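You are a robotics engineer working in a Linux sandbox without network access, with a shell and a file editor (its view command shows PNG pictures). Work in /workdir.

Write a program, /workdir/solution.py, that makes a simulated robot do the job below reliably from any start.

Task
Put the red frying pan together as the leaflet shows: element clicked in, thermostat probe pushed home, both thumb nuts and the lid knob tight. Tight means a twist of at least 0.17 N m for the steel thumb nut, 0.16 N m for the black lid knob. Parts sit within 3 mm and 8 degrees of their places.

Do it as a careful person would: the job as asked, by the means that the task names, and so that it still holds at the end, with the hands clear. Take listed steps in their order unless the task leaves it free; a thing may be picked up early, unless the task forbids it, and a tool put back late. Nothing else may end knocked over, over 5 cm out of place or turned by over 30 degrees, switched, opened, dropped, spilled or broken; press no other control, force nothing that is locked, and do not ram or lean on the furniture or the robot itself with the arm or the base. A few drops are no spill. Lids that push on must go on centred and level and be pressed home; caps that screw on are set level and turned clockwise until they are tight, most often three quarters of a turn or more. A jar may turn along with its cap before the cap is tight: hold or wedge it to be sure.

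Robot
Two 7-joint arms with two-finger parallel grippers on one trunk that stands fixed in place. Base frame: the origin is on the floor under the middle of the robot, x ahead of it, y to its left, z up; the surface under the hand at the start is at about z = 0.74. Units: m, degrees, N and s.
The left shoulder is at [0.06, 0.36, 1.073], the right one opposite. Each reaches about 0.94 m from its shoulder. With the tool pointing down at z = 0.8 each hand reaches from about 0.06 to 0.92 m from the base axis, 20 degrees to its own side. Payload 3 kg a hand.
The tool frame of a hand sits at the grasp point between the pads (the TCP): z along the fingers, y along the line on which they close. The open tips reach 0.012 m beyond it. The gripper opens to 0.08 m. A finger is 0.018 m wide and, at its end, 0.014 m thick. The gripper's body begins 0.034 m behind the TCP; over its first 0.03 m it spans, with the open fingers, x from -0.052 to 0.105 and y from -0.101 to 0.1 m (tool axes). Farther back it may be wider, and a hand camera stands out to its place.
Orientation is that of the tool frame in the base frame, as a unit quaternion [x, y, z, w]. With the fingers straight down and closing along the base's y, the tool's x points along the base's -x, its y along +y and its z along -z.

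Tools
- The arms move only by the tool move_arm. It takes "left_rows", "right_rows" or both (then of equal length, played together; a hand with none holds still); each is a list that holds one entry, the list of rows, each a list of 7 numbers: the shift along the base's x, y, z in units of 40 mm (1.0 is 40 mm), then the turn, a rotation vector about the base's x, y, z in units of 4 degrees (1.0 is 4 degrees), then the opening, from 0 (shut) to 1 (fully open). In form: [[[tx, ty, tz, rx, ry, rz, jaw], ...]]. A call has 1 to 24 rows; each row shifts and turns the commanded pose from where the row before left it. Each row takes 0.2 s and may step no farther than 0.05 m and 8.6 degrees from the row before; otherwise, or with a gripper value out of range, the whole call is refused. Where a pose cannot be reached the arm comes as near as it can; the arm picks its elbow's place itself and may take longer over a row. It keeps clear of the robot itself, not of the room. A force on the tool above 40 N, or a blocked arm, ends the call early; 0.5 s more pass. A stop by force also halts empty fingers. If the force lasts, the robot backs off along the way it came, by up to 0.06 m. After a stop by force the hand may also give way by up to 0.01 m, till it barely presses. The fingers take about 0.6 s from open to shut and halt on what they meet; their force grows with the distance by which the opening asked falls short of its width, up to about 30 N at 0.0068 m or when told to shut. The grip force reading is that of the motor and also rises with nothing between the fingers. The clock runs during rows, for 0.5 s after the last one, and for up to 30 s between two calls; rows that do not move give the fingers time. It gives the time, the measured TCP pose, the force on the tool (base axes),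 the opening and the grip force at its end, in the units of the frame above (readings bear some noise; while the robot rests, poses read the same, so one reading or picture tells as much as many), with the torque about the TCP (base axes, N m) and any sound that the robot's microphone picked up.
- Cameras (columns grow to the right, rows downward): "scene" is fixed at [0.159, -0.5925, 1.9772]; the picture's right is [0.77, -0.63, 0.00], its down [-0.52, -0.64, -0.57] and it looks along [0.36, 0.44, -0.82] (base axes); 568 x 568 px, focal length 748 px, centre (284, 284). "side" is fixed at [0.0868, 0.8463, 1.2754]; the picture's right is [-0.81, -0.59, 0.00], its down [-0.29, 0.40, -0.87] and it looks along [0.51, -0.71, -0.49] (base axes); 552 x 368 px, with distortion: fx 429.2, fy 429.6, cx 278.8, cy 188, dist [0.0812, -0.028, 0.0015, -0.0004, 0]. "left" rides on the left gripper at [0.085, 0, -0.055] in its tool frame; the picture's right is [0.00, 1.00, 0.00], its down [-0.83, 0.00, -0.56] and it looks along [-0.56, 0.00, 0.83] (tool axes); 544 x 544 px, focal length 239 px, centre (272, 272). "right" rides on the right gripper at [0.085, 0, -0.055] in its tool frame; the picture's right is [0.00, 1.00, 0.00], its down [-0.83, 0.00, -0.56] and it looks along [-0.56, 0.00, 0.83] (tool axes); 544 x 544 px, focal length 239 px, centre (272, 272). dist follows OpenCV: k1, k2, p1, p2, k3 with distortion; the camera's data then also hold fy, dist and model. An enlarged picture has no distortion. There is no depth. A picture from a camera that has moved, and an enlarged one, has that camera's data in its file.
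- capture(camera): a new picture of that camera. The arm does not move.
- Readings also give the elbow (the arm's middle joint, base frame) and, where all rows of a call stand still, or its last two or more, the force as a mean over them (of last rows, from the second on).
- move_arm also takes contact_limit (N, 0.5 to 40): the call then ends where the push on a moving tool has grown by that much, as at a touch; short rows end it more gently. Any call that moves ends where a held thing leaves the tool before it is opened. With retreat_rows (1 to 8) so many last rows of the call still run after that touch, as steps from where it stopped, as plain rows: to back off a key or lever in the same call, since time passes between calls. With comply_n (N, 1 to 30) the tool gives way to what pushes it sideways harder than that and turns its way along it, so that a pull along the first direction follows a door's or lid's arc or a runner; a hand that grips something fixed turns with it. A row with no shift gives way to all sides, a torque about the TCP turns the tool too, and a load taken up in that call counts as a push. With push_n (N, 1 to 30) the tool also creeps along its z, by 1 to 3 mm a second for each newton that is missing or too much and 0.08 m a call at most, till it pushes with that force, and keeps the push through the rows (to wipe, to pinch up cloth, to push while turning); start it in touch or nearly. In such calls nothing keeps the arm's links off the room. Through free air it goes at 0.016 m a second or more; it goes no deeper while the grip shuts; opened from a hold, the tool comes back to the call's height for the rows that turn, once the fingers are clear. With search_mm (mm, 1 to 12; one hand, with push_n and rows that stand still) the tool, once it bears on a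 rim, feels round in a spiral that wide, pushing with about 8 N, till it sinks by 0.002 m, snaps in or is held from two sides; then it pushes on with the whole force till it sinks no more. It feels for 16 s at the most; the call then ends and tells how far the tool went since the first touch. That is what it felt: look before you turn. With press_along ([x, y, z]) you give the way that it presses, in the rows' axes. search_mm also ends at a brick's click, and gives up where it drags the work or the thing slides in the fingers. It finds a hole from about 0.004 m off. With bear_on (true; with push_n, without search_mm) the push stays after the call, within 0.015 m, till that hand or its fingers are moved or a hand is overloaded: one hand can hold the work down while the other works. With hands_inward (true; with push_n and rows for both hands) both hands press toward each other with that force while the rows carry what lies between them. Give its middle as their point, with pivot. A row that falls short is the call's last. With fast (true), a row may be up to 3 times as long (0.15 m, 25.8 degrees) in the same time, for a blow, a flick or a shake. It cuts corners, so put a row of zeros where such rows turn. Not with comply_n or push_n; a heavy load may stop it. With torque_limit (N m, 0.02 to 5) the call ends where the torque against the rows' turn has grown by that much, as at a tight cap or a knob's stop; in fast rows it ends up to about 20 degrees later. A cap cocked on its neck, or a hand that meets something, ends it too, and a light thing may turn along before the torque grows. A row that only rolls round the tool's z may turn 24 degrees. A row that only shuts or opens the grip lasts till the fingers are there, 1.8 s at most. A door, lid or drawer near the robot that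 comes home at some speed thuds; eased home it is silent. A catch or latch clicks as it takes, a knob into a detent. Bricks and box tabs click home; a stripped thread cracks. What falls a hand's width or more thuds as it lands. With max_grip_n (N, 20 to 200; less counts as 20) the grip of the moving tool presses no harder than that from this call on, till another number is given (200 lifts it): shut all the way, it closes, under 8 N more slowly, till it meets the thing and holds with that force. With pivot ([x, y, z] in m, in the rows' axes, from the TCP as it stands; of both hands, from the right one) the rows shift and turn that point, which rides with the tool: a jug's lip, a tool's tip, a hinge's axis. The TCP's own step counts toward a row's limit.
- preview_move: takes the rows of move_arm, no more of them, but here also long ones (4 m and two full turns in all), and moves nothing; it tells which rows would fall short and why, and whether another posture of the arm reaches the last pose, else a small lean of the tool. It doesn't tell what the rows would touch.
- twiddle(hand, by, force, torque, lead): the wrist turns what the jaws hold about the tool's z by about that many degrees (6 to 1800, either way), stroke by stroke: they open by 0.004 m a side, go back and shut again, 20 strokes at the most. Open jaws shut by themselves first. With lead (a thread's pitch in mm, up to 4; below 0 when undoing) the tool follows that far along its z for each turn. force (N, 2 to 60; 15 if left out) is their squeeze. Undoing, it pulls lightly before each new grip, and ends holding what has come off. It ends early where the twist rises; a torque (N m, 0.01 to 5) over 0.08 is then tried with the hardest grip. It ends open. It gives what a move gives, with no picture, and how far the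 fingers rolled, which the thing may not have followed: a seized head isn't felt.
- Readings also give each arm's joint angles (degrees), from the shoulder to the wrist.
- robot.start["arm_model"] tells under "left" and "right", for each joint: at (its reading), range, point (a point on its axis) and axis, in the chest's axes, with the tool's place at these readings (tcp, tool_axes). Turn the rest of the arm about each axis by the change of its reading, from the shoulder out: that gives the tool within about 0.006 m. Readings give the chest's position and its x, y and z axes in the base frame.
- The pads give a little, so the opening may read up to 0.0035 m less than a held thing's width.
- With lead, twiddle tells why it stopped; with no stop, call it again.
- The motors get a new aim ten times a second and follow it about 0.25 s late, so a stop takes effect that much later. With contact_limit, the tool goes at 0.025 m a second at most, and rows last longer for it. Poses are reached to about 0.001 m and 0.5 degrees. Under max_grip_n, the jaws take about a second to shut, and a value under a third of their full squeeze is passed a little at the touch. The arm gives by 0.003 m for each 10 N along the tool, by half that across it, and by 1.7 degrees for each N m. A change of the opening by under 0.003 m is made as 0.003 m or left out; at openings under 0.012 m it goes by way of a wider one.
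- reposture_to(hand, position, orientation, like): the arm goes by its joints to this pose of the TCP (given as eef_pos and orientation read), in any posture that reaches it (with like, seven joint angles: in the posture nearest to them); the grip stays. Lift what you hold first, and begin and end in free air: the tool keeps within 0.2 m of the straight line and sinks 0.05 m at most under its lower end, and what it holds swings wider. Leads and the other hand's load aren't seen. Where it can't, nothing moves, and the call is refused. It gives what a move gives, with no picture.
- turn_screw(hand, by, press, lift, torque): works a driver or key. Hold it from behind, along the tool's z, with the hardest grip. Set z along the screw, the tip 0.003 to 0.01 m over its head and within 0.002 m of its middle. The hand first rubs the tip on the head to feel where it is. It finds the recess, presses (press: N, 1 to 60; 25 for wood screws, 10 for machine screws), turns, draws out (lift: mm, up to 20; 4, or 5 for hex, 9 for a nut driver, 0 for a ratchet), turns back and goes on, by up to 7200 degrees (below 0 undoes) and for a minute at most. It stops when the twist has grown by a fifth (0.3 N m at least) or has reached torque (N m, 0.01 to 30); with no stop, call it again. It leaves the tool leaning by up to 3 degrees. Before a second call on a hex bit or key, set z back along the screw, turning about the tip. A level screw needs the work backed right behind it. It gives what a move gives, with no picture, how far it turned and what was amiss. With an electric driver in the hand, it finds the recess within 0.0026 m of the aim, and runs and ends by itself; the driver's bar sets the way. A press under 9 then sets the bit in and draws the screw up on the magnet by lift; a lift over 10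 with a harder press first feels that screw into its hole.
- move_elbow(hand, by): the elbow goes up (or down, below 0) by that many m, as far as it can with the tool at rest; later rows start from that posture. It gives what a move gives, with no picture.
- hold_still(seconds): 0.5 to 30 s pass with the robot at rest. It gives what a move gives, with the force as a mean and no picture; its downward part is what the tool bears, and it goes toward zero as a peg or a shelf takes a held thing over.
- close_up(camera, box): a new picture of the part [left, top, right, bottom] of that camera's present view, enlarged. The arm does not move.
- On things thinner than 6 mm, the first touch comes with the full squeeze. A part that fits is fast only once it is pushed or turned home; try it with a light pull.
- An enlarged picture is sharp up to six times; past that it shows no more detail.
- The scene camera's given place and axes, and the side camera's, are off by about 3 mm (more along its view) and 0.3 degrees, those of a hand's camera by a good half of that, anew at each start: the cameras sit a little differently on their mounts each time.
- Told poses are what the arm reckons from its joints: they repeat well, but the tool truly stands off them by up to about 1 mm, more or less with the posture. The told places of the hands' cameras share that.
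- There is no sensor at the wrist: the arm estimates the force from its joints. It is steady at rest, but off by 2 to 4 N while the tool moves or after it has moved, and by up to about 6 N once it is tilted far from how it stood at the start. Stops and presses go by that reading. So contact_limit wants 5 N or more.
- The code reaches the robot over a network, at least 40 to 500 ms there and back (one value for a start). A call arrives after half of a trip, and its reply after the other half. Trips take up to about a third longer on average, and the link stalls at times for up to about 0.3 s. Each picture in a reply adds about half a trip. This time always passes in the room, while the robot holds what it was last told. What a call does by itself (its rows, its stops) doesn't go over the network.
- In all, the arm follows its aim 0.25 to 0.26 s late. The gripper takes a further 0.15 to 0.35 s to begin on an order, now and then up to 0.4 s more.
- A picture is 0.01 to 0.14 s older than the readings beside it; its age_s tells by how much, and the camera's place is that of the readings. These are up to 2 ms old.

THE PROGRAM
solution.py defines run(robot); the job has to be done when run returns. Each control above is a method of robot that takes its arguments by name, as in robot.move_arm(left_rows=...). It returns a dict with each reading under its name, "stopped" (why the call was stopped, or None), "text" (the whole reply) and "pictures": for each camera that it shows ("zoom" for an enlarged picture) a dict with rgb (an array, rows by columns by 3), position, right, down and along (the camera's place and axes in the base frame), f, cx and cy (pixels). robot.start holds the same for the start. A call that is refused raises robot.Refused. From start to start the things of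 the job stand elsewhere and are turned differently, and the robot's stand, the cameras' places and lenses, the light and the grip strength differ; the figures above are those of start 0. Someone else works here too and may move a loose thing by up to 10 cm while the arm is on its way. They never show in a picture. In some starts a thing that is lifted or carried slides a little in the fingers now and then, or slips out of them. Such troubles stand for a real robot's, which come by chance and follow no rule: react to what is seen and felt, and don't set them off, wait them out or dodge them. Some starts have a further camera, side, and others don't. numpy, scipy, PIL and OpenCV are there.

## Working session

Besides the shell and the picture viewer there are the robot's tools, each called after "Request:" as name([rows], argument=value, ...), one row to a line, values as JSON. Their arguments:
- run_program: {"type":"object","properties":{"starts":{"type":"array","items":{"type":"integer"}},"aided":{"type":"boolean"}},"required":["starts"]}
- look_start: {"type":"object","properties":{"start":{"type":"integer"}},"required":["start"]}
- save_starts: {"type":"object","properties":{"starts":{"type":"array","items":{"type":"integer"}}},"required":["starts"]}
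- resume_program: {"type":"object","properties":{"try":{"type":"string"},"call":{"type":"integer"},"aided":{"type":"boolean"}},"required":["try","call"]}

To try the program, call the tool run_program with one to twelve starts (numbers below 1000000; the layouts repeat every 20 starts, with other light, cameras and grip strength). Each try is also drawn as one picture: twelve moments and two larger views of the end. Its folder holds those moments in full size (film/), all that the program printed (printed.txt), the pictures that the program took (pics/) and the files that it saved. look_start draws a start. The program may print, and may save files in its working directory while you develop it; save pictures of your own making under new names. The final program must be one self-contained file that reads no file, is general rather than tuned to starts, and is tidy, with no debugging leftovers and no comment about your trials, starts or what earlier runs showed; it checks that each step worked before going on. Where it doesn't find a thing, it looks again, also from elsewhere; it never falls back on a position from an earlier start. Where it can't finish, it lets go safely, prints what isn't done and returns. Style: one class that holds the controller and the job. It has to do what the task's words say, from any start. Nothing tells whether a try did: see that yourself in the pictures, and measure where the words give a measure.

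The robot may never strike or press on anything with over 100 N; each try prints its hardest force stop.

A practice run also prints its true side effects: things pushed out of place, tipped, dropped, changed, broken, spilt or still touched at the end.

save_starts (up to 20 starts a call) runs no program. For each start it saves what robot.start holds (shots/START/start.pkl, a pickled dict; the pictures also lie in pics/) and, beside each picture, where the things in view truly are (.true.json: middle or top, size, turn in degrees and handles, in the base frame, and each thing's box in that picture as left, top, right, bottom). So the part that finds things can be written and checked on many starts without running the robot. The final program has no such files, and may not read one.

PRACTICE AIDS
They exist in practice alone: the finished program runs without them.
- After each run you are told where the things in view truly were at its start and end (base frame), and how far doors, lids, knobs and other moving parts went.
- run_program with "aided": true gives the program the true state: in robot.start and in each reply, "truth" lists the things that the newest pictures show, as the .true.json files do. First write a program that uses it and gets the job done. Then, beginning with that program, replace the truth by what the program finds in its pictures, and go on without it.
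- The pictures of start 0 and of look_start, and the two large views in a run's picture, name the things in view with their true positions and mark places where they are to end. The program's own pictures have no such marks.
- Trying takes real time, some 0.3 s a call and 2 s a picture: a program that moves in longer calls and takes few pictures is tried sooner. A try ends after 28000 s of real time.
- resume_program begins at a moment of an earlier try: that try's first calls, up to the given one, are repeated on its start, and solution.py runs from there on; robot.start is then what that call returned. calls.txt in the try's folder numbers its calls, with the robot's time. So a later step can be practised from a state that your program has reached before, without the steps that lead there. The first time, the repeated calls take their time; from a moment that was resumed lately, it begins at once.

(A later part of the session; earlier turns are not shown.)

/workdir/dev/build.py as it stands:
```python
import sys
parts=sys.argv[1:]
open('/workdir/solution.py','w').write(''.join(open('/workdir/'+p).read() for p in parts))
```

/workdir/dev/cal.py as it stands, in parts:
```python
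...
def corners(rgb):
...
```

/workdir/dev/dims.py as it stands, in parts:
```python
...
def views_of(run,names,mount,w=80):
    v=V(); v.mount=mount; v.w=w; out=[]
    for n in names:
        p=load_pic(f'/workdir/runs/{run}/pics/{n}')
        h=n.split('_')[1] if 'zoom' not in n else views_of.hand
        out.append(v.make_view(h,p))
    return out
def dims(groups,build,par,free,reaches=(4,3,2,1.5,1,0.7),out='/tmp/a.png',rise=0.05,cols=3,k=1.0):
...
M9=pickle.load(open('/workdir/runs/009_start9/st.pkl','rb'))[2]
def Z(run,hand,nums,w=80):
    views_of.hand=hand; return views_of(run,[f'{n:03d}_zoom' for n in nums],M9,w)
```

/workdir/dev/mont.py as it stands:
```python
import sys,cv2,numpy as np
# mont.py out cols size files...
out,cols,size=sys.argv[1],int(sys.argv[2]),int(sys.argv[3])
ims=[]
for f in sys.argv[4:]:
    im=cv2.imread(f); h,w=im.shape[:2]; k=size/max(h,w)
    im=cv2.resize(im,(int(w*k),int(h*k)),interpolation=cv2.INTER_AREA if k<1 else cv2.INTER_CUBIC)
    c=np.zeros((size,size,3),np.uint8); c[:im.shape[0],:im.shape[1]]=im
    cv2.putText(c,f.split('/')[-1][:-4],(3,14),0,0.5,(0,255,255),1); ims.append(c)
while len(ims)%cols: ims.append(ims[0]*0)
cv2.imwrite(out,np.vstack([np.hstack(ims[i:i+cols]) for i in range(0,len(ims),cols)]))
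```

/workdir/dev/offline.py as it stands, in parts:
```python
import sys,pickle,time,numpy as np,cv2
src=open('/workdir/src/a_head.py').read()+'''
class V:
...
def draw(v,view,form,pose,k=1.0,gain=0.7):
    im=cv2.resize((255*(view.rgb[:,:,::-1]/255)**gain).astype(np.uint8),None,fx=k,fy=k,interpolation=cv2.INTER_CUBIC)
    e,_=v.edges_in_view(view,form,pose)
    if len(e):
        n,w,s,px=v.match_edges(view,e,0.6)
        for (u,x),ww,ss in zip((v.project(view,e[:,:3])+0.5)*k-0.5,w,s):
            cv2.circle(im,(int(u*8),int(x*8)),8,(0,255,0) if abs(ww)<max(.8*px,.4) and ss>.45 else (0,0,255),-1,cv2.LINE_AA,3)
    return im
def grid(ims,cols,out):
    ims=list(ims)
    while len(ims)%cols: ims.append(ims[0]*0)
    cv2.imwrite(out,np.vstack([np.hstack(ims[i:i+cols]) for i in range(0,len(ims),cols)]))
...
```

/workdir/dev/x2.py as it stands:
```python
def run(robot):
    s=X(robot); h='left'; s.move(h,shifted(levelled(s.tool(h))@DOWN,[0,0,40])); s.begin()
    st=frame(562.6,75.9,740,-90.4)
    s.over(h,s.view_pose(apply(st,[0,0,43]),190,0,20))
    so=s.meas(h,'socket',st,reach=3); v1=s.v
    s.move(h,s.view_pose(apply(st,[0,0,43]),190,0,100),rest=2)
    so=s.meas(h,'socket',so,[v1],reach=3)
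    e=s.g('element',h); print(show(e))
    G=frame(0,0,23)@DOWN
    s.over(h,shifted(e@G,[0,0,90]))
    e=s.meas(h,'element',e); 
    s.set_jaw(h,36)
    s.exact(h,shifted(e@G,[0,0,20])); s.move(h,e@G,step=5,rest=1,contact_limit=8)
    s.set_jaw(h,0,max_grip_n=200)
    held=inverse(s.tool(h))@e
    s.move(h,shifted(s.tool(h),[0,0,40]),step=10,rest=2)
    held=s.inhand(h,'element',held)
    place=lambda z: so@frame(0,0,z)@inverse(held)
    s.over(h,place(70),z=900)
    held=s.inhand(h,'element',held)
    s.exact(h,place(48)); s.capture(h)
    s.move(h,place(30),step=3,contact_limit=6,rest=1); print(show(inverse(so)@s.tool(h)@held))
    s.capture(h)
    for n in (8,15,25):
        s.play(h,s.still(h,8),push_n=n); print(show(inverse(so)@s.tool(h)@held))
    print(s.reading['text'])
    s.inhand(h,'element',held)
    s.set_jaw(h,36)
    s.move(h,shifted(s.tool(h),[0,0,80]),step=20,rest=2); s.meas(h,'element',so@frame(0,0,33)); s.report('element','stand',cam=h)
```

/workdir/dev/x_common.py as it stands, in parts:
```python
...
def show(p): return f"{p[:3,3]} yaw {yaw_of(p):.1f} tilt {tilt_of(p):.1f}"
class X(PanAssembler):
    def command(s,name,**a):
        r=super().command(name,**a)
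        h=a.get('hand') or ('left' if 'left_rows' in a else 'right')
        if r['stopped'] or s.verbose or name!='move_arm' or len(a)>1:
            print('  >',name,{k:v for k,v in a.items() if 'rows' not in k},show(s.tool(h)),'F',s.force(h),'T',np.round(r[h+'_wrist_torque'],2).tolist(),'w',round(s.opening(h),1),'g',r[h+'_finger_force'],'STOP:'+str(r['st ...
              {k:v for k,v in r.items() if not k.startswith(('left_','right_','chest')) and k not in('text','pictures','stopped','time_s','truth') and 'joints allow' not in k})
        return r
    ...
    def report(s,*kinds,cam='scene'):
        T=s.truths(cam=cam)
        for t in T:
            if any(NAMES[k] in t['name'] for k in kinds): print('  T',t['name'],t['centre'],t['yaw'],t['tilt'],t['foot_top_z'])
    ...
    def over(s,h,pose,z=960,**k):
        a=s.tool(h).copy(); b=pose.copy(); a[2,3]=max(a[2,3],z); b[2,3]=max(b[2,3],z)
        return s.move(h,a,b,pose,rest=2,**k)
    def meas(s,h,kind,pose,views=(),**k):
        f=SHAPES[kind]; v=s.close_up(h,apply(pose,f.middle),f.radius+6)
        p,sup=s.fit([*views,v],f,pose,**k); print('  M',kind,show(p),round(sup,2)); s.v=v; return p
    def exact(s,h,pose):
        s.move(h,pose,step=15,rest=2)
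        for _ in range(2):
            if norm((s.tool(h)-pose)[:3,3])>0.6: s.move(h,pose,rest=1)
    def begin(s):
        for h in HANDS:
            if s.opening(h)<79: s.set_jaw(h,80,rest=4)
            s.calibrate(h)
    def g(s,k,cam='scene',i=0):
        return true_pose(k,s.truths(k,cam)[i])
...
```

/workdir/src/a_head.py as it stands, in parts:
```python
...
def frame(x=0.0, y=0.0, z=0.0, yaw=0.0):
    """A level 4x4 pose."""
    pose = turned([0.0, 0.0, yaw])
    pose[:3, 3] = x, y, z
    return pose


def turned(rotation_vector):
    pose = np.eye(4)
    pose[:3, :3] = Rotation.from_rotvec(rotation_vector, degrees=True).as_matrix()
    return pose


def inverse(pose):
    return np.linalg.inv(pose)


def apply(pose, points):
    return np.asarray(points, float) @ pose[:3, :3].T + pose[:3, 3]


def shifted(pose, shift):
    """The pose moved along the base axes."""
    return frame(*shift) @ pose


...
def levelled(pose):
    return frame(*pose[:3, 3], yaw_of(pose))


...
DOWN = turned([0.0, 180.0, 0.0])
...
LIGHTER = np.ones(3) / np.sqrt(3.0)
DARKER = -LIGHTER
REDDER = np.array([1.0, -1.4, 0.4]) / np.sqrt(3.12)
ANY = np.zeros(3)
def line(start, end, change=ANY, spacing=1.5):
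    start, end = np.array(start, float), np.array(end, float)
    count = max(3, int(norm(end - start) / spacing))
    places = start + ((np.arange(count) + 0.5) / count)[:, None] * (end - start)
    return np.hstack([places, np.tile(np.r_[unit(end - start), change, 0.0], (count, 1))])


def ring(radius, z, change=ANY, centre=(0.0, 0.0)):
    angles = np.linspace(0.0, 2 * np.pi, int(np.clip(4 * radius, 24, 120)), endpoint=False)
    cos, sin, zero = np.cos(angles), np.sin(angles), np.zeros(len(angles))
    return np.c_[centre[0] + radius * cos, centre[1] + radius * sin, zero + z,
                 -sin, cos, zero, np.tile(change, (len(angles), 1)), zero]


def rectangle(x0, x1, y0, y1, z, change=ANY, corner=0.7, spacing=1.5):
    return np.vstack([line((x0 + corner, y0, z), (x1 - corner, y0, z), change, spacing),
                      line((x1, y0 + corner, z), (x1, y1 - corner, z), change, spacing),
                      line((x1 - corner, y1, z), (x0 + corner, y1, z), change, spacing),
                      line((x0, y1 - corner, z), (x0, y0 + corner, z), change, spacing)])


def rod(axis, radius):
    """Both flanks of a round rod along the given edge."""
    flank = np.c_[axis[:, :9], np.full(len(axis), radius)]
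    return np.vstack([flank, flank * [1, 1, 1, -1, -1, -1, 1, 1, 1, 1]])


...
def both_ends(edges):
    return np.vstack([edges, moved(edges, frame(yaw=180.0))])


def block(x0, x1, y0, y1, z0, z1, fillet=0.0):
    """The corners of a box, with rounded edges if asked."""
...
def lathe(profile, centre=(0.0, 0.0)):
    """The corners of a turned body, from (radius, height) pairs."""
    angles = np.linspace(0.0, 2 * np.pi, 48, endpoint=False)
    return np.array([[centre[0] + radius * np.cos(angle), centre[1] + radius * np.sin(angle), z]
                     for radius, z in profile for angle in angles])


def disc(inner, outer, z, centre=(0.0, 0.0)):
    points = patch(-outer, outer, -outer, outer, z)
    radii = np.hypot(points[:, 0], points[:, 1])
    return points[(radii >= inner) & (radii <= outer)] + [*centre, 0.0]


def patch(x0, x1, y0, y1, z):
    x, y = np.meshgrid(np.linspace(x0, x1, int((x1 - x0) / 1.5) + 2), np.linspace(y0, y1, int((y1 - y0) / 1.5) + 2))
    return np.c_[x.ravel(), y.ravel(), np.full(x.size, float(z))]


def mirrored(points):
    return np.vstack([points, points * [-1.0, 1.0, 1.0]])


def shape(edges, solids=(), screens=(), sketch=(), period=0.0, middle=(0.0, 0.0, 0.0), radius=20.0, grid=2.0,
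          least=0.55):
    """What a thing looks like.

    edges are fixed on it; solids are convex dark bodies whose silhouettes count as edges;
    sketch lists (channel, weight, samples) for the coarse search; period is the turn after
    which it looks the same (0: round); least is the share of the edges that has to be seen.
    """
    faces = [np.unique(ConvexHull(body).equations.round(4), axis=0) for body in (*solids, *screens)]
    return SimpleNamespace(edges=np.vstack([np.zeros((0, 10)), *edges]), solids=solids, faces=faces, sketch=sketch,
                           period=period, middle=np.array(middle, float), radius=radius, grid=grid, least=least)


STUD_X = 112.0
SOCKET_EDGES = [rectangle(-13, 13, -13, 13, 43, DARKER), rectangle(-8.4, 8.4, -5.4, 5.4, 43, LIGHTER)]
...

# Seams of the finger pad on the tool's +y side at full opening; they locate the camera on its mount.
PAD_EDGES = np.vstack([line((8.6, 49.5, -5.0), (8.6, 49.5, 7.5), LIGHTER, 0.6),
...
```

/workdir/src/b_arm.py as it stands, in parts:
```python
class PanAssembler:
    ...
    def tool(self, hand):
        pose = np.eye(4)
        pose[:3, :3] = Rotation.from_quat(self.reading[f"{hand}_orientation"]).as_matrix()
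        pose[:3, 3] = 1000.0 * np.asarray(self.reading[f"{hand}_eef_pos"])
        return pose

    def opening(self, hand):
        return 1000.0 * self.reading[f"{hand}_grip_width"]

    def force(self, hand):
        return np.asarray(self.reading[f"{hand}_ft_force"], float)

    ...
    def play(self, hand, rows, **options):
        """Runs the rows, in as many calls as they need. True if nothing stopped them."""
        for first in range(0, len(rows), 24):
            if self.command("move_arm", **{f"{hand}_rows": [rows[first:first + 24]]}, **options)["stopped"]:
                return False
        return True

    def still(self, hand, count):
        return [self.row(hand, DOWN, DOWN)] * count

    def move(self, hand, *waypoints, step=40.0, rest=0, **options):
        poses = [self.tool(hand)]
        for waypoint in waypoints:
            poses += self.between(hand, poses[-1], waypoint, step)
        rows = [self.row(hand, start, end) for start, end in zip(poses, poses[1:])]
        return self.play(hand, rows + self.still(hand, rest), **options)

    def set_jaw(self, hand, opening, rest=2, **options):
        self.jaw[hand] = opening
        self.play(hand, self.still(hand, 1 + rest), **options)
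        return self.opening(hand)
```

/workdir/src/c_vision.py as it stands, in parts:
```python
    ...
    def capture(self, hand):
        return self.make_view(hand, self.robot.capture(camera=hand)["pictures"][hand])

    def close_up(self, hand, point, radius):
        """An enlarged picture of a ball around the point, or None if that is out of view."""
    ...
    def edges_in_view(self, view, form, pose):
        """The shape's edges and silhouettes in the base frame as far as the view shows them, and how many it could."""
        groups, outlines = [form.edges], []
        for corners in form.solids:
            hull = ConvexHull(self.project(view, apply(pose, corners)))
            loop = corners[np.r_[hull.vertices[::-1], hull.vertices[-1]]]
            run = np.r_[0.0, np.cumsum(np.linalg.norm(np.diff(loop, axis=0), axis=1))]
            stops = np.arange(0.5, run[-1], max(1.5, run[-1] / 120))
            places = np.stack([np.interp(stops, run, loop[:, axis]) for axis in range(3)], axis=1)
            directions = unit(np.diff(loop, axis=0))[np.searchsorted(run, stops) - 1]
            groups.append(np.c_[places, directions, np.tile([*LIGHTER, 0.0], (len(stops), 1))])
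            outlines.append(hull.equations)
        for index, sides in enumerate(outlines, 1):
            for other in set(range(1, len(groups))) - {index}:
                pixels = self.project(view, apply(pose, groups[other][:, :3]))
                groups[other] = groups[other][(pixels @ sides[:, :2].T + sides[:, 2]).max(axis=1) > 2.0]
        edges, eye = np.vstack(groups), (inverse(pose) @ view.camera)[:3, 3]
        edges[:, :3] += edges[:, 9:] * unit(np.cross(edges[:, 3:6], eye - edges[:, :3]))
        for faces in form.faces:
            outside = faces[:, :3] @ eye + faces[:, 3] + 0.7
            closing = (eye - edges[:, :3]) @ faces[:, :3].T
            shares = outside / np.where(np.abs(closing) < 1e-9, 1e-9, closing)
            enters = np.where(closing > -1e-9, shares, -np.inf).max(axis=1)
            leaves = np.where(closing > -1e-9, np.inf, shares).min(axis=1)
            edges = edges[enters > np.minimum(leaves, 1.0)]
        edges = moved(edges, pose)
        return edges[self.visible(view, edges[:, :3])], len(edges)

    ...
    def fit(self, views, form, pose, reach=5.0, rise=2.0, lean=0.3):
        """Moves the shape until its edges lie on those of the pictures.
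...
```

View /tmp/a.png

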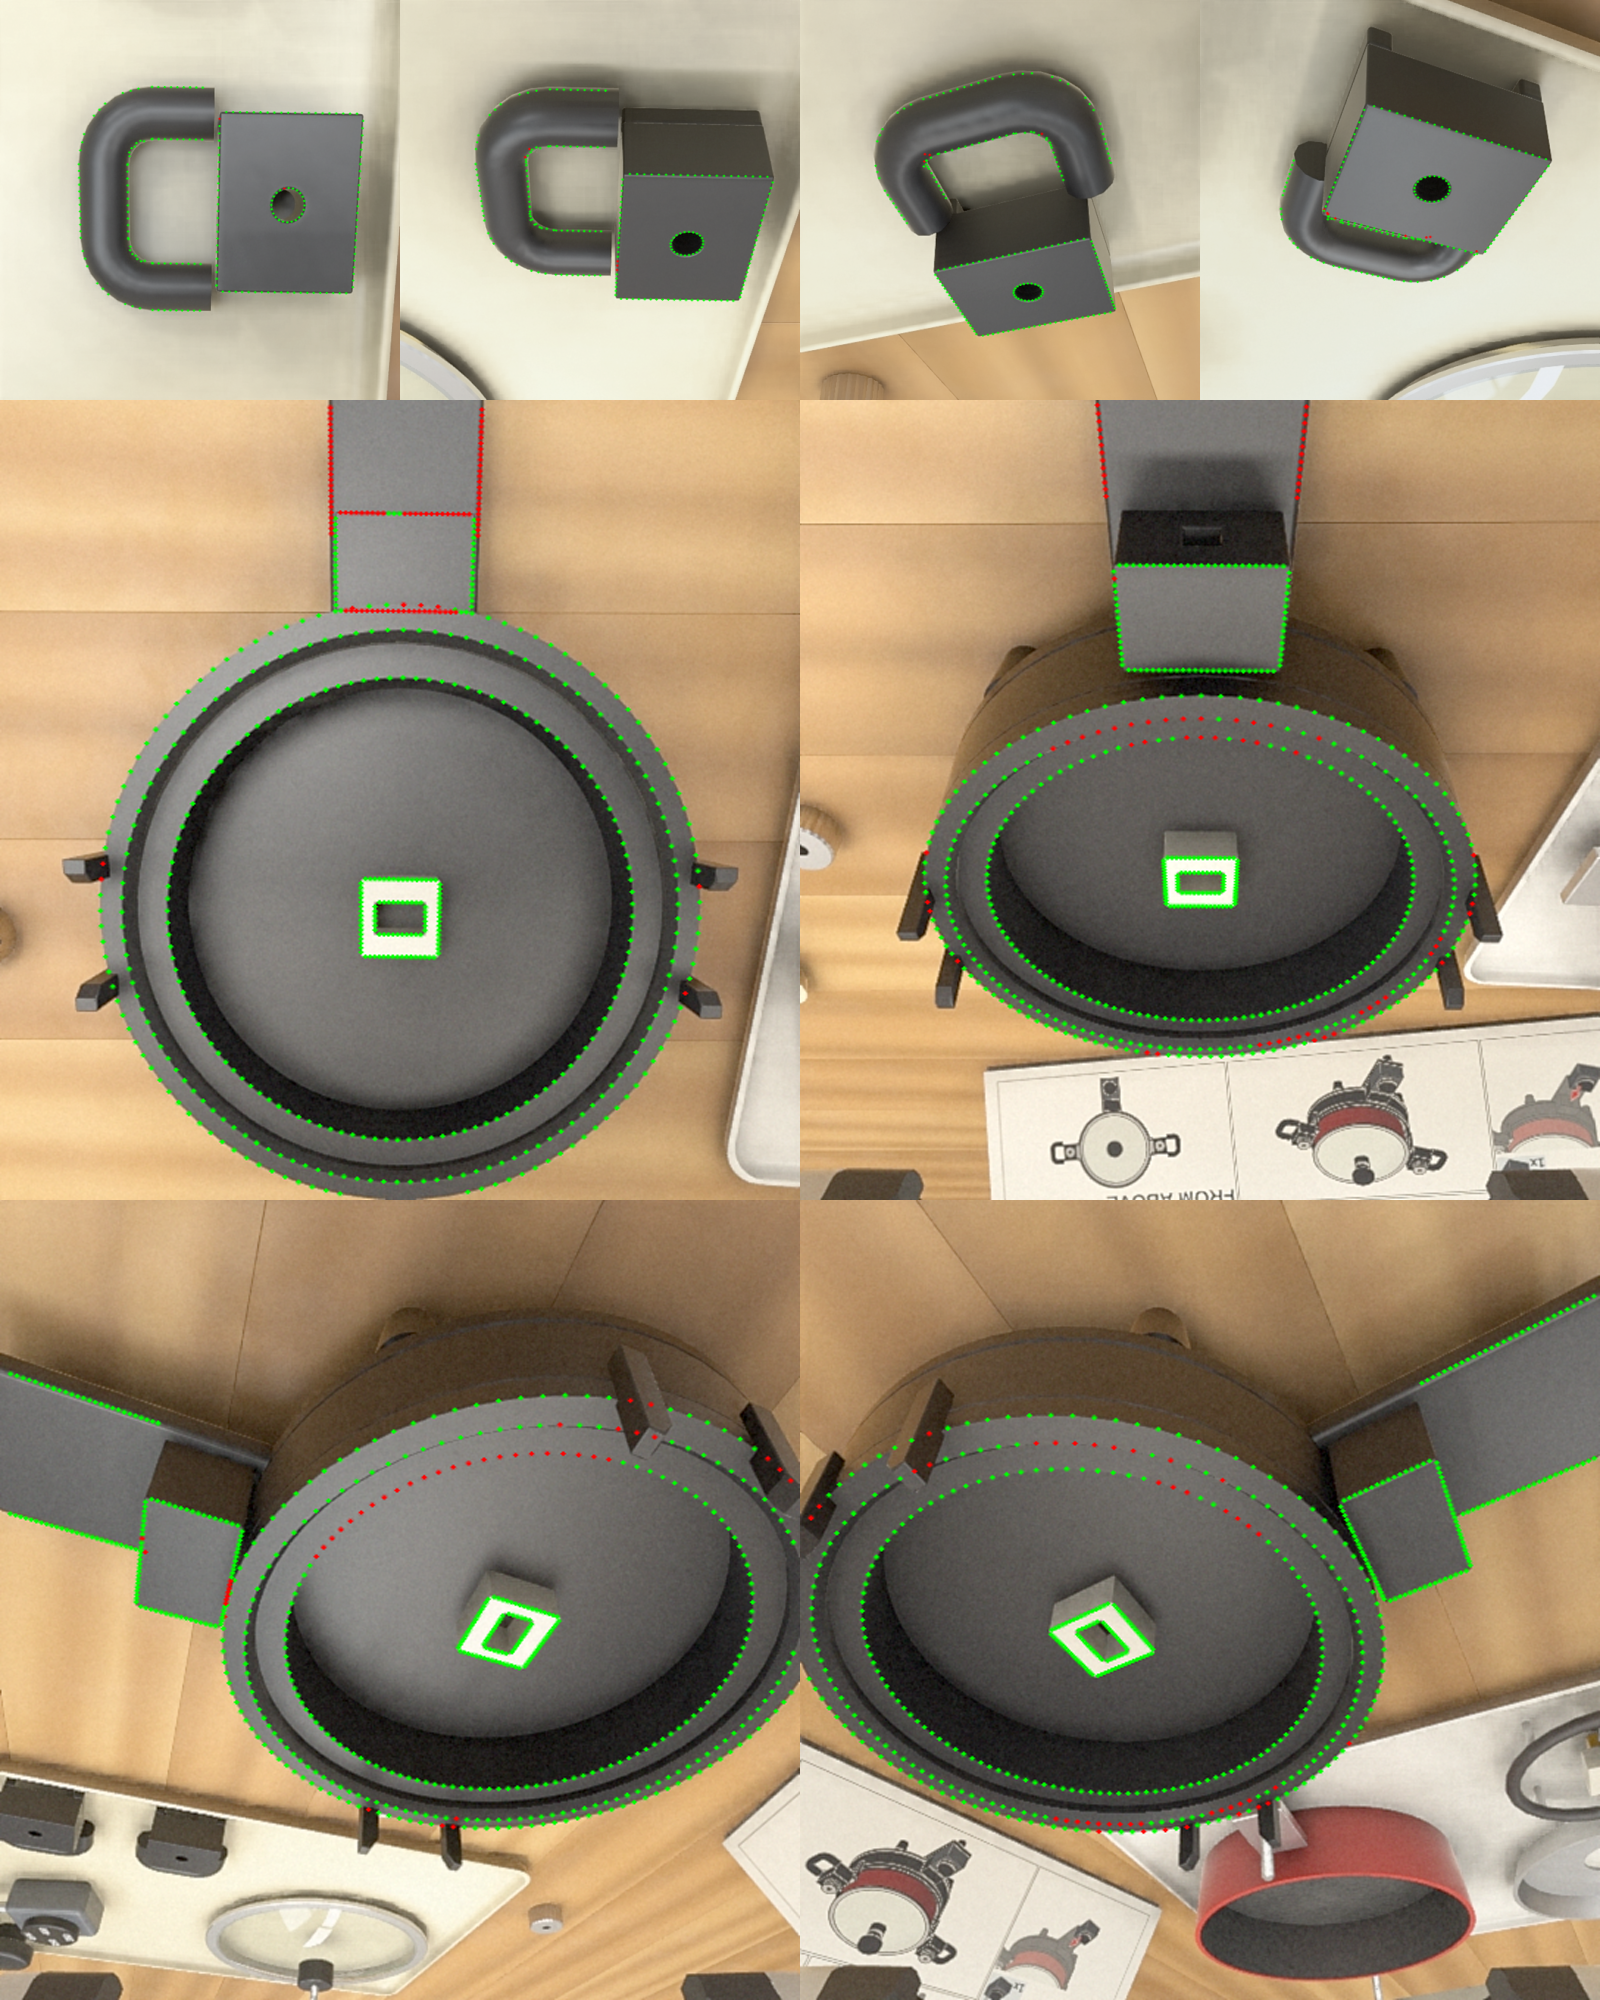

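```bash
cd /workdir; python3 - <<'E'
s=open('src/a_head.py').read()
a=s.index('STUD_X = 112.0'); b=s.index('# Seams of the finger pad')
s=s[:a]+'''def path(corners, z, change=ANY):
    return np.vstack([line((*start, z), (*end, z), change) for start, end in zip(corners, corners[1:])])


STUD_X = 112.0
SOCKET_EDGES = [rectangle(-13.1, 13.1, -13.1, 13.1, 43, DARKER), rectangle(-8.4, 8.4, -5.4, 5.4, 43, LIGHTER)]
TONGUE = block(-24, 24, -169, -86, 20, 26, 1.5)
PORT = block(-20, 20, -118, -92, 26, 55)
TONGUE_SKETCH = [("dark", 0.25, patch(-20, 20, -165, -125, 26)), ("dark", -0.25, mirrored(patch(30, 40, -165, -125, 26)))]
PAN_RIM = [ring(82.9, 45, LIGHTER), ring(86.0, 45, -REDDER)]
PAN_BODY = lathe([(80, 0), (86, 44.5)])
LUG_EDGES = path([(92, -13.7), (124.9, -13.7), (124.9, 13.7), (92, 13.7)], 25.7)
STUD_FLANKS = rod(line((STUD_X, 0, 30), (STUD_X, 0, 53)), 2.9)
HANDLE_LOOP = path([(19, -21), (32.7, -21), (38.4, -19.5), (42.5, -15.3), (44, -9.7),
                    (44, 9.7), (42.5, 15.3), (38.4, 19.5), (32.7, 21), (19, 21)], 7, LIGHTER)
HANDLE_TOP = [ring(3.8, 24, LIGHTER), rectangle(-16, 16, -20, 20, 24)]
HANDLE_BLOCK = block(-16, 16, -20, 20, 6, 24)
LID_RIM = [ring(86.2, 10.5), ring(77.0, 10.5)]
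LID_HUB = lathe([(13.9, 23.7), (13.9, 39.4), (13.2, 40.1)])
KNOB_HEAD = lathe([(19, 14.2), (20, 15.2), (20, 24.1), (19.5, 25.8), (18.3, 27.0), (16.6, 27.5)])
PROBE_BODY = block(-21.8, 21.8, -25.9, 25.9, 0.5, 26, 4.7)
PROBE_DIAL = lathe([(17, 27), (17, 34.6)])

SHAPES = {
    "tray": shape([rectangle(-135, 135, -175, 175, 12, ANY, 18.0, 8.0)],
                  sketch=[("pale", 0.5, rectangle(-129, 129, -169, 169, 10, spacing=3.0)),
                          ("pale", -0.5, rectangle(-143, 143, -183, 183, 10, spacing=3.0))],
                  period=180.0, radius=225.0, grid=4.0, least=0.4),
    "stand": shape([*SOCKET_EDGES, ring(74, 57, LIGHTER)], [lathe([(92, 24), (92, 65)]), TONGUE], (),
                   [("dark", 0.25, disc(76, 90, 62)), ("dark", -0.25, disc(108, 116, 45)), *TONGUE_SKETCH],
                   360.0, (0, -35, 45), 135.0, 3.0),
    "socket": shape(SOCKET_EDGES, period=180.0, middle=(0, 0, 43), radius=22.0, least=0.7),
    "dish": shape([ring(66.0, 17), ring(62.9, 17, LIGHTER), ring(57.2, 3, DARKER), ring(19.5, 3)],
                  sketch=[("edge", 0.4, ring(64, 17)), ("edge", 0.3, ring(57, 3)), ("edge", 0.3, ring(19.5, 3))],
                  middle=(0, 0, 10), radius=70.0),
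    "element": shape([rectangle(-12.9, 12.9, -9.85, 9.85, 22), rod(ring(43.9, 16, LIGHTER), 3.6),
                      both_ends(rod(line((15, 0, 16), (39, 0, 16), LIGHTER), 3.05))],
                     screens=[block(-13, 13, -10, 10, 11, 22)],
                     sketch=[("dark", 0.3, disc(42, 46, 16)), ("dark", -0.15, disc(52, 56, 16)),
                             ("dark", -0.15, disc(31, 36, 16)), ("dark", 0.2, mirrored(patch(17, 40, -1, 1, 16))),
                             ("dark", -0.2, patch(-10, 10, -8, 8, 22))],
                     period=180.0, middle=(0, 0, 16), radius=50.0),
    "pan": shape([*PAN_RIM, both_ends(LUG_EDGES), both_ends(STUD_FLANKS)], screens=[PAN_BODY],
                 sketch=[("red", 0.4, disc(83, 86, 45)), ("dark", 0.15, disc(70, 80, 45)),
                         ("red", -0.15, disc(70, 80, 45)), ("edge", 0.3, both_ends(LUG_EDGES))],
                 period=180.0, middle=(0, 0, 40), radius=130.0, grid=3.0),
    "handle": shape([*HANDLE_TOP, rod(HANDLE_LOOP, 5.95)], screens=[HANDLE_BLOCK],
                    sketch=[("dark", 0.25, patch(-13, 13, -17, 17, 24)), ("dark", 0.25, HANDLE_LOOP),
                            ("dark", -0.25, patch(25, 34, -10, 10, 7)),
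                            ("dark", -0.25, rectangle(-25, 57, -34, 34, 10, corner=8.0))],
                    period=360.0, middle=(17, 0, 15), radius=42.0),
    "nut": shape([ring(11.6, 14), ring(3.3, 14, LIGHTER)],
                 sketch=[("light", 0.5, disc(6, 9.5, 14)), ("light", -0.5, disc(0, 2, 14)),
                         ("edge", 0.5, ring(12, 14)), ("warm", -0.4, disc(5, 10, 14)), ("warm", 0.4, disc(16, 20, 14))],
                 middle=(0, 0, 10), radius=16.0, grid=1.0, least=0.7),
    "lid": shape(LID_RIM, [LID_HUB], (),
                 [("edge", 0.25, ring(86, 10.5)), ("edge", 0.25, ring(77, 10.5)),
                  ("dark", 0.25, disc(5, 12, 38)), ("dark", -0.25, disc(26, 40, 30))],
                 middle=(0, 0, 20), radius=90.0),
    "knob": shape([], [KNOB_HEAD, lathe([(11.9, 0), (11.9, 14)])], (),
                  [("dark", 0.5, disc(0, 18, 22)), ("dark", -0.5, disc(25, 29, 22))],
                  middle=(0, 0, 18), radius=25.0, least=0.7),
    "probe": shape([ring(17, 34.6), rod(line((0, 29, 14), (0, 47, 14)), 4.0)], [PROBE_BODY, PROBE_DIAL], (),
                   [("dark", 0.3, rectangle(-18, 18, -22, 22, 22, corner=2.0)), ("dark", 0.2, disc(0, 16, 30)),
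                    ("dark", -0.5, rectangle(-29, 29, -33, 33, 15, corner=2.0)),
                    ("edge", 0.25, np.vstack([line((x, 30, 14), (x, 46, 14)) for x in (-4.0, 4.0)]))],
                   360.0, (0, 8, 20), 45.0),
}

'''+s[b:]
open('src/a_head.py','w').write(s)
s=open('dev/x2.py').read()
s=s.replace("G=frame(0,0,23)@DOWN","G=frame(0,0,23.5)@DOWN").replace("s.set_jaw(h,0,max_grip_n=200)","s.verbose=True; s.set_jaw(h,25,0); s.set_jaw(h,21,0); s.set_jaw(h,18,0); s.set_jaw(h,0); s.verbose=False").replace("print(s.reading['text'])","")
open('dev/x2.py','w').write(s)
s=open('dev/x_common.py').read()
s=s.replace("'STOP:'+str(r['stopped'])","'STOP:'+str(r['stopped'])[13:90]").replace("('left_','right_','chest')","('left_','right_','chest','stopped in')")
open('dev/x_common.py','w').write(s)
E
python3 dev/build.py src/a_head.py src/b_arm.py src/c_vision.py dev/x_common.py dev/x2.py
```

```text
(no output)
```

Request:
resume_program(try="runs/009_start9", call=29, aided=true)

```text
start 9: the program ran to its end; ended at 103 s after 40 calls; force stops 0; side effects: none; picture: runs/011_start9/film.png
truly, at the start (base frame, m): frying pan stand middle [0.524, 0.077, 0.783], turned -91.0 degrees; reflector dish middle [0.419, 0.42, 0.752], turned -95.0 degrees; red pan middle [0.588, 0.351, 0.772], turned -95.0 degrees; side handle middle [0.477, -0.18, 0.755], turned -91.0 degrees; side handle middle [0.399, -0.178, 0.755], turned -91.0 degrees; round glass lid middle [0.594, -0.306, 0.77], turned -91.0 degrees; grey thermostat probe middle [0.392, -0.289, 0.761], turned 105.0 degrees; heating element middle [0.416, 0.287, 0.755], turned -95.0 degrees; steel thumb nut middle [0.741, -0.203, 0.747], turned 167.0 degrees; steel thumb nut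 middle [0.575, -0.086, 0.747], turned 45.0 degrees; black lid knob middle [0.366, -0.372, 0.759], turned 96.0 degrees; frying pan leaflet middle [0.845, 0.157, 0.873], turned -80.0 degrees; white enamel tray middle [0.512, 0.357, 0.746], turned -95.0 degrees; cream enamel tray middle [0.52, -0.266, 0.746], turned -91.0 degrees
truly, at the end (base frame, m): frying pan stand middle [0.524, 0.077, 0.783], turned -91.0 degrees; reflector dish middle [0.563, 0.076, 0.778], turned -93.0 degrees; red pan middle [0.589, 0.35, 0.772], turned -94.0 degrees; side handle middle [0.477, -0.18, 0.755], turned -91.0 degrees; side handle middle [0.399, -0.178, 0.755], turned -91.0 degrees; round glass lid middle [0.594, -0.306, 0.77], turned -91.0 degrees; grey thermostat probe middle [0.392, -0.289, 0.761], turned 105.0 degrees; heating element middle [0.563, 0.076, 0.785], turned -90.0 degrees; steel thumb nut middle [0.741, -0.203, 0.747], turned 167.0 degrees; steel thumb nut middle [0.575, -0.086, 0.747], turned 45.0 degrees; black lid knob middle [0.366, -0.372, 0.759], turned 96.0 degrees; frying pan leaflet middle [0.845, 0.157, 0.873], turned -80.0 degrees; white enamel tray middle [0.513, 0.355, 0.746], turned -94.0 degrees; cream enamel tray middle [0.52, -0.266, 0.746], turned -91.0 degrees
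  M socket [562.5  75.8 739.9] yaw -90.5 tilt 0.1 1.0
  M socket [562.3  75.8 740.7] yaw -90.5 tilt 0.3 0.98
[418. 284. 744.] yaw -94.0 tilt 0.0
  M element [418.2 283.9 744.3] yaw -94.1 tilt 0.0 0.98
  > move_arm {'contact_limit': 8} [417.9 284.1 767.5] yaw -94.0 tilt 0.4 F [-1.6  0.2  0.4] T [-0.02, -0.22, 0.07] w 35.5 g 0.1  {}
  > move_arm {} [418.3 283.7 768. ] yaw -94.0 tilt 0.5 F [-0.4  0.9  1.1] T [-0.08, -0.14, 0.03] w 24.6 g 0.1  {}
  > move_arm {} [418.3 283.6 768. ] yaw -94.0 tilt 0.5 F [-0.4  1.   1. ] T [-0.08, -0.15, 0.03] w 21.4 g 0.0  {}
  > move_arm {} [418.3 283.6 768. ] yaw -94.0 tilt 0.5 F [-1.   0.9  2.2] T [-0.15, -0.05, -0.01] w 19.7 g 18.6  {}
  > move_arm {} [418.3 283.6 768. ] yaw -94.0 tilt 0.5 F [-0.8  0.7  1.3] T [-0.05, -0.08, 0.03] w 19.5 g 36.2  {}
  M element [417.6 284.  784.3] yaw -94.1 tilt 0.2 0.94
  grasp [-0.1  0.1 23.2] yaw 0.1 tilt 0.2
  M element [563.   74.3 808.6] yaw -91.3 tilt 6.4 0.56
  grasp [ 1.1  0.  25.3] yaw 0.6 tilt 6.6
  > move_arm {'contact_limit': 6} [562.6  73.3 808.2] yaw -89.8 tilt 6.4 F [-2.  -1.9  1.1] T [-0.02, -0.23, 0.18] w 19.1 g 35.3 STOP:w 4 (left hand): the force on the tool changed by as much as was asked; the c {}
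[ 1.5 -0.1 42.2] yaw 0.1 tilt 0.1
  > move_arm {'push_n': 8} [562.5  74.  805.9] yaw -89.8 tilt 6.1 F [-4.1 -0.8  6.1] T [-0.09, -0.15, 0.2] w 19.1 g 35.0  {}
[ 0.9 -0.2 39.9] yaw 0.1 tilt 0.4
  > move_arm {'push_n': 15} [562.9  74.2 804.2] yaw -89.7 tilt 5.9 F [-4.2  1.1 15.3] T [-0.17, 0.11, 0.13] w 19.1 g 35.6  {}
[ 0.8  0.2 38.2] yaw 0.1 tilt 0.6
  > move_arm {'push_n': 25} [562.4  74.9 803.2] yaw -89.8 tilt 6.1 F [-11.    2.   25.9] T [0.02, -0.09, 0.11] w 19.3 g 34.7  {'heard': 'snap'}
[ 0.1 -0.2 37.2] yaw 0.0 tilt 0.5
  M element [562.7  75.6 774.2] yaw -89.7 tilt 0.3 0.94
  grasp [ 0.6 -0.3 29. ] yaw -0.1 tilt 5.8
  M element [562.6  75.8 773.9] yaw -89.9 tilt 0.2 0.98
  T frying pan stand [0.524, 0.077, 0.783] -91.0 0 [0.74, 0.825]
  T heating element [0.563, 0.076, 0.785] -90.0 0 [0.773, 0.796]
```

```bash
cd /workdir; cat >> dev/x_common.py <<'E'
    def grab(s,h,width):
        rows=[]; w=s.jaw[h]
        while w>width-1 and w>12:
            w=max(width+1,w-8) if w>width+1.1 else w-3; s.jaw[h]=w; rows+=s.still(h,1)
        s.jaw[h]=0; s.play(h,rows+s.still(h,2)); print('  grabbed',round(s.opening(h),1),s.reading[h+'_finger_force'],s.force(h))
    def pick(s,h,kind,p,G,width,extra=14):
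        s.over(h,shifted(p@G,[0,0,90]))
        p=s.meas(h,kind,p); s.set_jaw(h,width+extra,0)
        s.exact(h,shifted(p@G,[0,0,30])); s.move(h,p@G,step=5,rest=1,contact_limit=8)
        s.grab(h,width); held=inverse(s.tool(h))@p
        s.move(h,shifted(s.tool(h),[0,0,40]),step=10,rest=2); print('  F',s.force(h),s.reading[h+'_wrist_torque'])
        return s.inhand(h,kind,held)
    def inhand(s,h,kind,held,**k):
        f=SHAPES[kind]; v=s.close_up(h,apply(s.tool(h)@held,f.middle),f.radius+10); s.v=v; best=(None,-1); rng=np.random.default_rng(0)
        for i in range(40):
            d=np.eye(4) if i==0 else frame(rng.normal()*2,0,rng.normal()*3+2)@turned([rng.normal()*(6 if kind in('pan','dish') else 1),rng.normal()*7,0])
            p,sup=s.fit([v],f,v.tool@d@held,reach=5,rise=5,lean=5); p,sup=s.fit([v],f,p,reach=2,rise=5,lean=5)
            if sup>best[1]: best=p,sup
            if sup>.85: break
        held=inverse(v.tool)@best[0]; print('  inhand',kind,show(best[0]),round(best[1],2),i,'grasp',show(inverse(held))); return held
E
cat > dev/x3.py <<'E'
def run(robot):
    s=X(robot); h='left'; s.move(h,shifted(levelled(s.tool(h))@DOWN,[0,0,40])); s.begin()
    st=frame(562.5,75.8,740,-90.5)
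    p=s.g('pan'); print(show(p))
    G=frame(0,-84,32)@turned([4,0,0])@DOWN
    held=s.pick(h,'pan',p,G,3,11)
    place=lambda z: st@frame(0,0,z)@inverse(held)
    s.over(h,place(100),z=900)
    held=s.inhand(h,'pan',held)
    s.exact(h,place(75)); s.capture(h); held=s.inhand(h,'pan',held)
    s.exact(h,place(70))
    s.move(h,place(50),step=3,contact_limit=6,rest=1); print(show(inverse(st)@s.tool(h)@held))
    s.inhand(h,'pan',held)
    s.set_jaw(h,14)
    s.move(h,shifted(s.tool(h),[0,0,100]),step=20,rest=2); s.meas(h,'pan',st@frame(0,0,57)); s.report('pan','stand',cam=h)
E
python3 dev/build.py src/a_head.py src/b_arm.py src/c_vision.py dev/x_common.py dev/x3.py; tail -3 runs/011_start9/calls.txt
```

```text
67 101.6 s move_arm
68 101.9 s close_up
69 102.5 s capture
```

Request:
resume_program(try="runs/011_start9", call=67, aided=true)

```text
start 9: the program ran to its end; ended at 145 s after 29 calls; force stops 0; side effects: none; picture: runs/012_start9/film.png
truly, at the start (base frame, m): frying pan stand middle [0.524, 0.077, 0.783], turned -91.0 degrees; reflector dish middle [0.419, 0.42, 0.752], turned -95.0 degrees; red pan middle [0.588, 0.351, 0.772], turned -95.0 degrees; side handle middle [0.477, -0.18, 0.755], turned -91.0 degrees; side handle middle [0.399, -0.178, 0.755], turned -91.0 degrees; round glass lid middle [0.594, -0.306, 0.77], turned -91.0 degrees; grey thermostat probe middle [0.392, -0.289, 0.761], turned 105.0 degrees; heating element middle [0.416, 0.287, 0.755], turned -95.0 degrees; steel thumb nut middle [0.741, -0.203, 0.747], turned 167.0 degrees; steel thumb nut middle [0.575, -0.086, 0.747], turned 45.0 degrees; black lid knob middle [0.366, -0.372, 0.759], turned 96.0 degrees; frying pan leaflet middle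 [0.845, 0.157, 0.873], turned -80.0 degrees; white enamel tray middle [0.512, 0.357, 0.746], turned -95.0 degrees; cream enamel tray middle [0.52, -0.266, 0.746], turned -91.0 degrees
truly, at the end (base frame, m): frying pan stand middle [0.524, 0.077, 0.783], turned -91.0 degrees; reflector dish middle [0.563, 0.076, 0.778], turned -93.0 degrees; red pan middle [0.561, 0.078, 0.833], turned -94.0 degrees; side handle middle [0.477, -0.18, 0.755], turned -91.0 degrees; side handle middle [0.399, -0.178, 0.755], turned -91.0 degrees; round glass lid middle [0.594, -0.306, 0.77], turned -91.0 degrees; grey thermostat probe middle [0.392, -0.289, 0.761], turned 105.0 degrees; heating element middle [0.562, 0.076, 0.786], turned -91.0 degrees; steel thumb nut middle [0.741, -0.203, 0.747], turned 167.0 degrees; steel thumb nut middle [0.575, -0.086, 0.747], turned 45.0 degrees; black lid knob middle [0.366, -0.372, 0.759], turned 96.0 degrees; white enamel tray middle [0.513, 0.355, 0.746], turned -94.0 degrees; frying pan leaflet middle [0.845, 0.157, 0.873], turned -80.0 degrees; cream enamel tray middle [0.52, -0.266, 0.746], turned -91.0 degrees
[589. 350. 744.] yaw -94.0 tilt 0.0
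  M pan [589.2 349.6 743.9] yaw -94.1 tilt 0.1 0.89
  > move_arm {'contact_limit': 8} [505.5 356.  775.6] yaw -94.4 tilt 3.9 F [ 0.4  0.6 -0.4] T [0.02, 0.02, 0.18] w 13.7 g 0.0  {}
  grabbed 4.2 36.4 [-0.6 -0.4  0.8]
  F [-1.7  1.2 -4. ] [-0.07, -0.06, 0.06]
  inhand pan [579.7 349.  762.3] yaw -93.7 tilt 11.3 0.2 39 grasp [ -5.2 -83.5  37.9] yaw 0.6 tilt 14.8
  inhand pan [561.   75.7 834.4] yaw -86.5 tilt 3.4 0.29 39 grasp [-11.9 -83.5  40.1] yaw -2.5 tilt 17.9
  inhand pan [565.4  73.2 813.2] yaw -90.6 tilt 1.2 0.23 39 grasp [-13.9 -86.1  43.3] yaw -2.1 tilt 17.0
  > move_arm {'contact_limit': 6} [476.4  89.2 835.2] yaw -93.3 tilt 17.4 F [-1.3  0.2 -2.2] T [0.08, 0.21, 0.13] w 4.0 g 36.1 STOP:w 8 (left hand): the force on the tool changed by as much as was asked; the c {}
[ 2.   0.2 52.7] yaw -0.6 tilt 0.6
  inhand pan [560.2  75.8 794.2] yaw -90.8 tilt 0.2 0.23 39 grasp [-12.1 -84.2  41.1] yaw -2.4 tilt 17.5
  M pan [561.4  78.2 804.9] yaw -91.2 tilt 0.2 0.69
  T frying pan stand [0.524, 0.077, 0.783] -91.0 0 [0.74, 0.825]
  T red pan [0.561, 0.078, 0.833] -94.0 0 [0.805, 0.861]
```

```bash
cd /workdir/runs/012_start9/pics; python3 ../../../dev/mont.py /tmp/a.png 3 480 $(ls *.png | grep -v scene| tail -8 | head -7 | sed '5d')
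```

```text
(no output)
```

View /tmp/a.png

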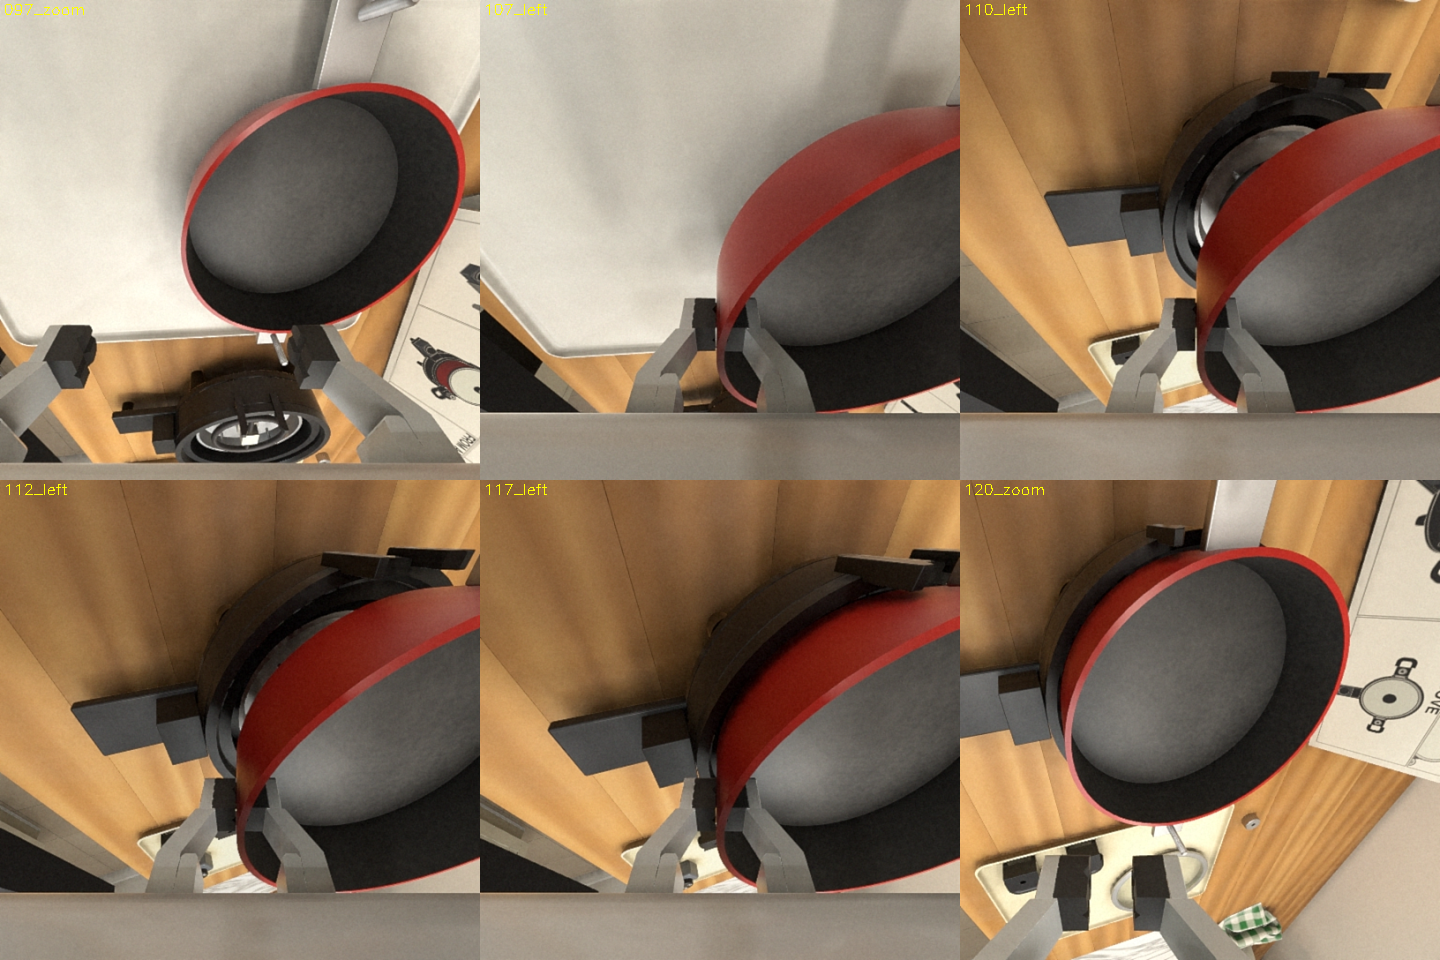

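```bash
cd /workdir; python3 - <<'E'
s=open('src/a_head.py').read()
s=s.replace('''def shape(edges, solids=(), screens=(), sketch=(), period=0.0, middle=(0.0, 0.0, 0.0), radius=20.0, grid=2.0,
          least=0.55):''','''def shape(edges, solids=(), screens=(), sketch=(), period=0.0, middle=(0.0, 0.0, 0.0), radius=20.0, grid=2.0,
          least=0.55, outline=LIGHTER, well=(0.0, 0.0)):''')
s=s.replace("radius=radius, grid=grid, least=least)","radius=radius, grid=grid, least=least,\n                           outline=outline, well=well)")
open('src/a_head.py','w').write(s)
s=open('src/c_vision.py').read()
s=s.replace("np.tile([*LIGHTER, 0.0]","np.tile([*form.outline, 0.0]")
s=s.replace('''            edges = edges[enters > np.minimum(leaves, 1.0)]
''','''            edges = edges[(enters > leaves) | (leaves > 1.0)]
        radius, brim = form.well
        sunk = (np.hypot(edges[:, 0], edges[:, 1]) < radius - 3.0) & (edges[:, 2] < brim)
        at_brim = edges[:, :2] + (eye - edges[:, :3])[:, :2] * (brim - edges[:, 2:3]) / (eye[2] - edges[:, 2:3])
        edges = edges[~sunk | (np.hypot(*at_brim.T) < radius - 1.0)]
''')
open('src/c_vision.py','w').write(s)
E
cat > dev/d4.py <<'E'
from dims import *
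R='004_start9'; IM=[]
def pan(p):
    return shape([ring(82.9,45,LIGHTER),ring(86,45,-REDDER),ring(p['f'],p['fz'],DARKER),both_ends(LUG_EDGES),both_ends(STUD_FLANKS)],[lathe([(p['b'],p['bz']),(86,45)])],period=180,outline=-REDDER,well=(82.9,45))
p=dict(f=79,fz=3,b=82,bz=0)
views_of.hand='left'
a=views_of('012_start9',['107_left'],M9,4); b=views_of('012_start9',['110_left'],M9,4); G=frame(0,-84,32)@turned([4,0,0])@DOWN
p,IM=dims([[Z(R,'left',[36,39,43]),frame(587.7,350.2,744,-94.6),.01,.01],[Z('012_start9','left',[97]),frame(589.2,349.6,744,-94.1),.01,.01]],pan,p,list(p))
v=V(); v.mount=M9; v.w=4; f=pan(p)
for view in a+b:
    best=[]
    for t in (-12,-8,-4,0,4,8,12):
        q=view.tool@turned([t,0,0])@inverse(G)
        for r in (6,3,2): q,s=v.fit([view],f,q,reach=r,rise=5,lean=5)
        best.append((s,t,q))
    s,t,q=max(best,key=lambda x:x[0]); print([round(float(b[0]),2) for b in best],show(q),show(inverse(q)@view.tool)); IM.append(draw(v,view,f,q))
grid(IM,3,'/tmp/a.png')
E
cd dev; python3 d4.py
```

```text
{'f': 78.56, 'fz': 4.31, 'b': 75.19, 'bz': 2.88} ['[587.74 350.21 744.  ] yaw -94.6 tilt 0.0', '[589.15 349.48 744.  ] yaw -94.2 tilt 0.0'] med 0.09 maxoff 0.32
[0.0, 0.0, 0.0, 0.0, 0.0, 0.0, 0.17] [580.9  347.47 764.96] yaw -89.5 tilt 9.6 [-11.63 -82.82  37.11] yaw -3.9 tilt 13.1
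[0.0, 0.0, 0.0, 0.0, 0.0, 0.0, 0.14] [554.98  81.63 849.05] yaw -83.2 tilt 0.4 [ -8.15 -76.02  28.68] yaw -6.5 tilt 15.3
```

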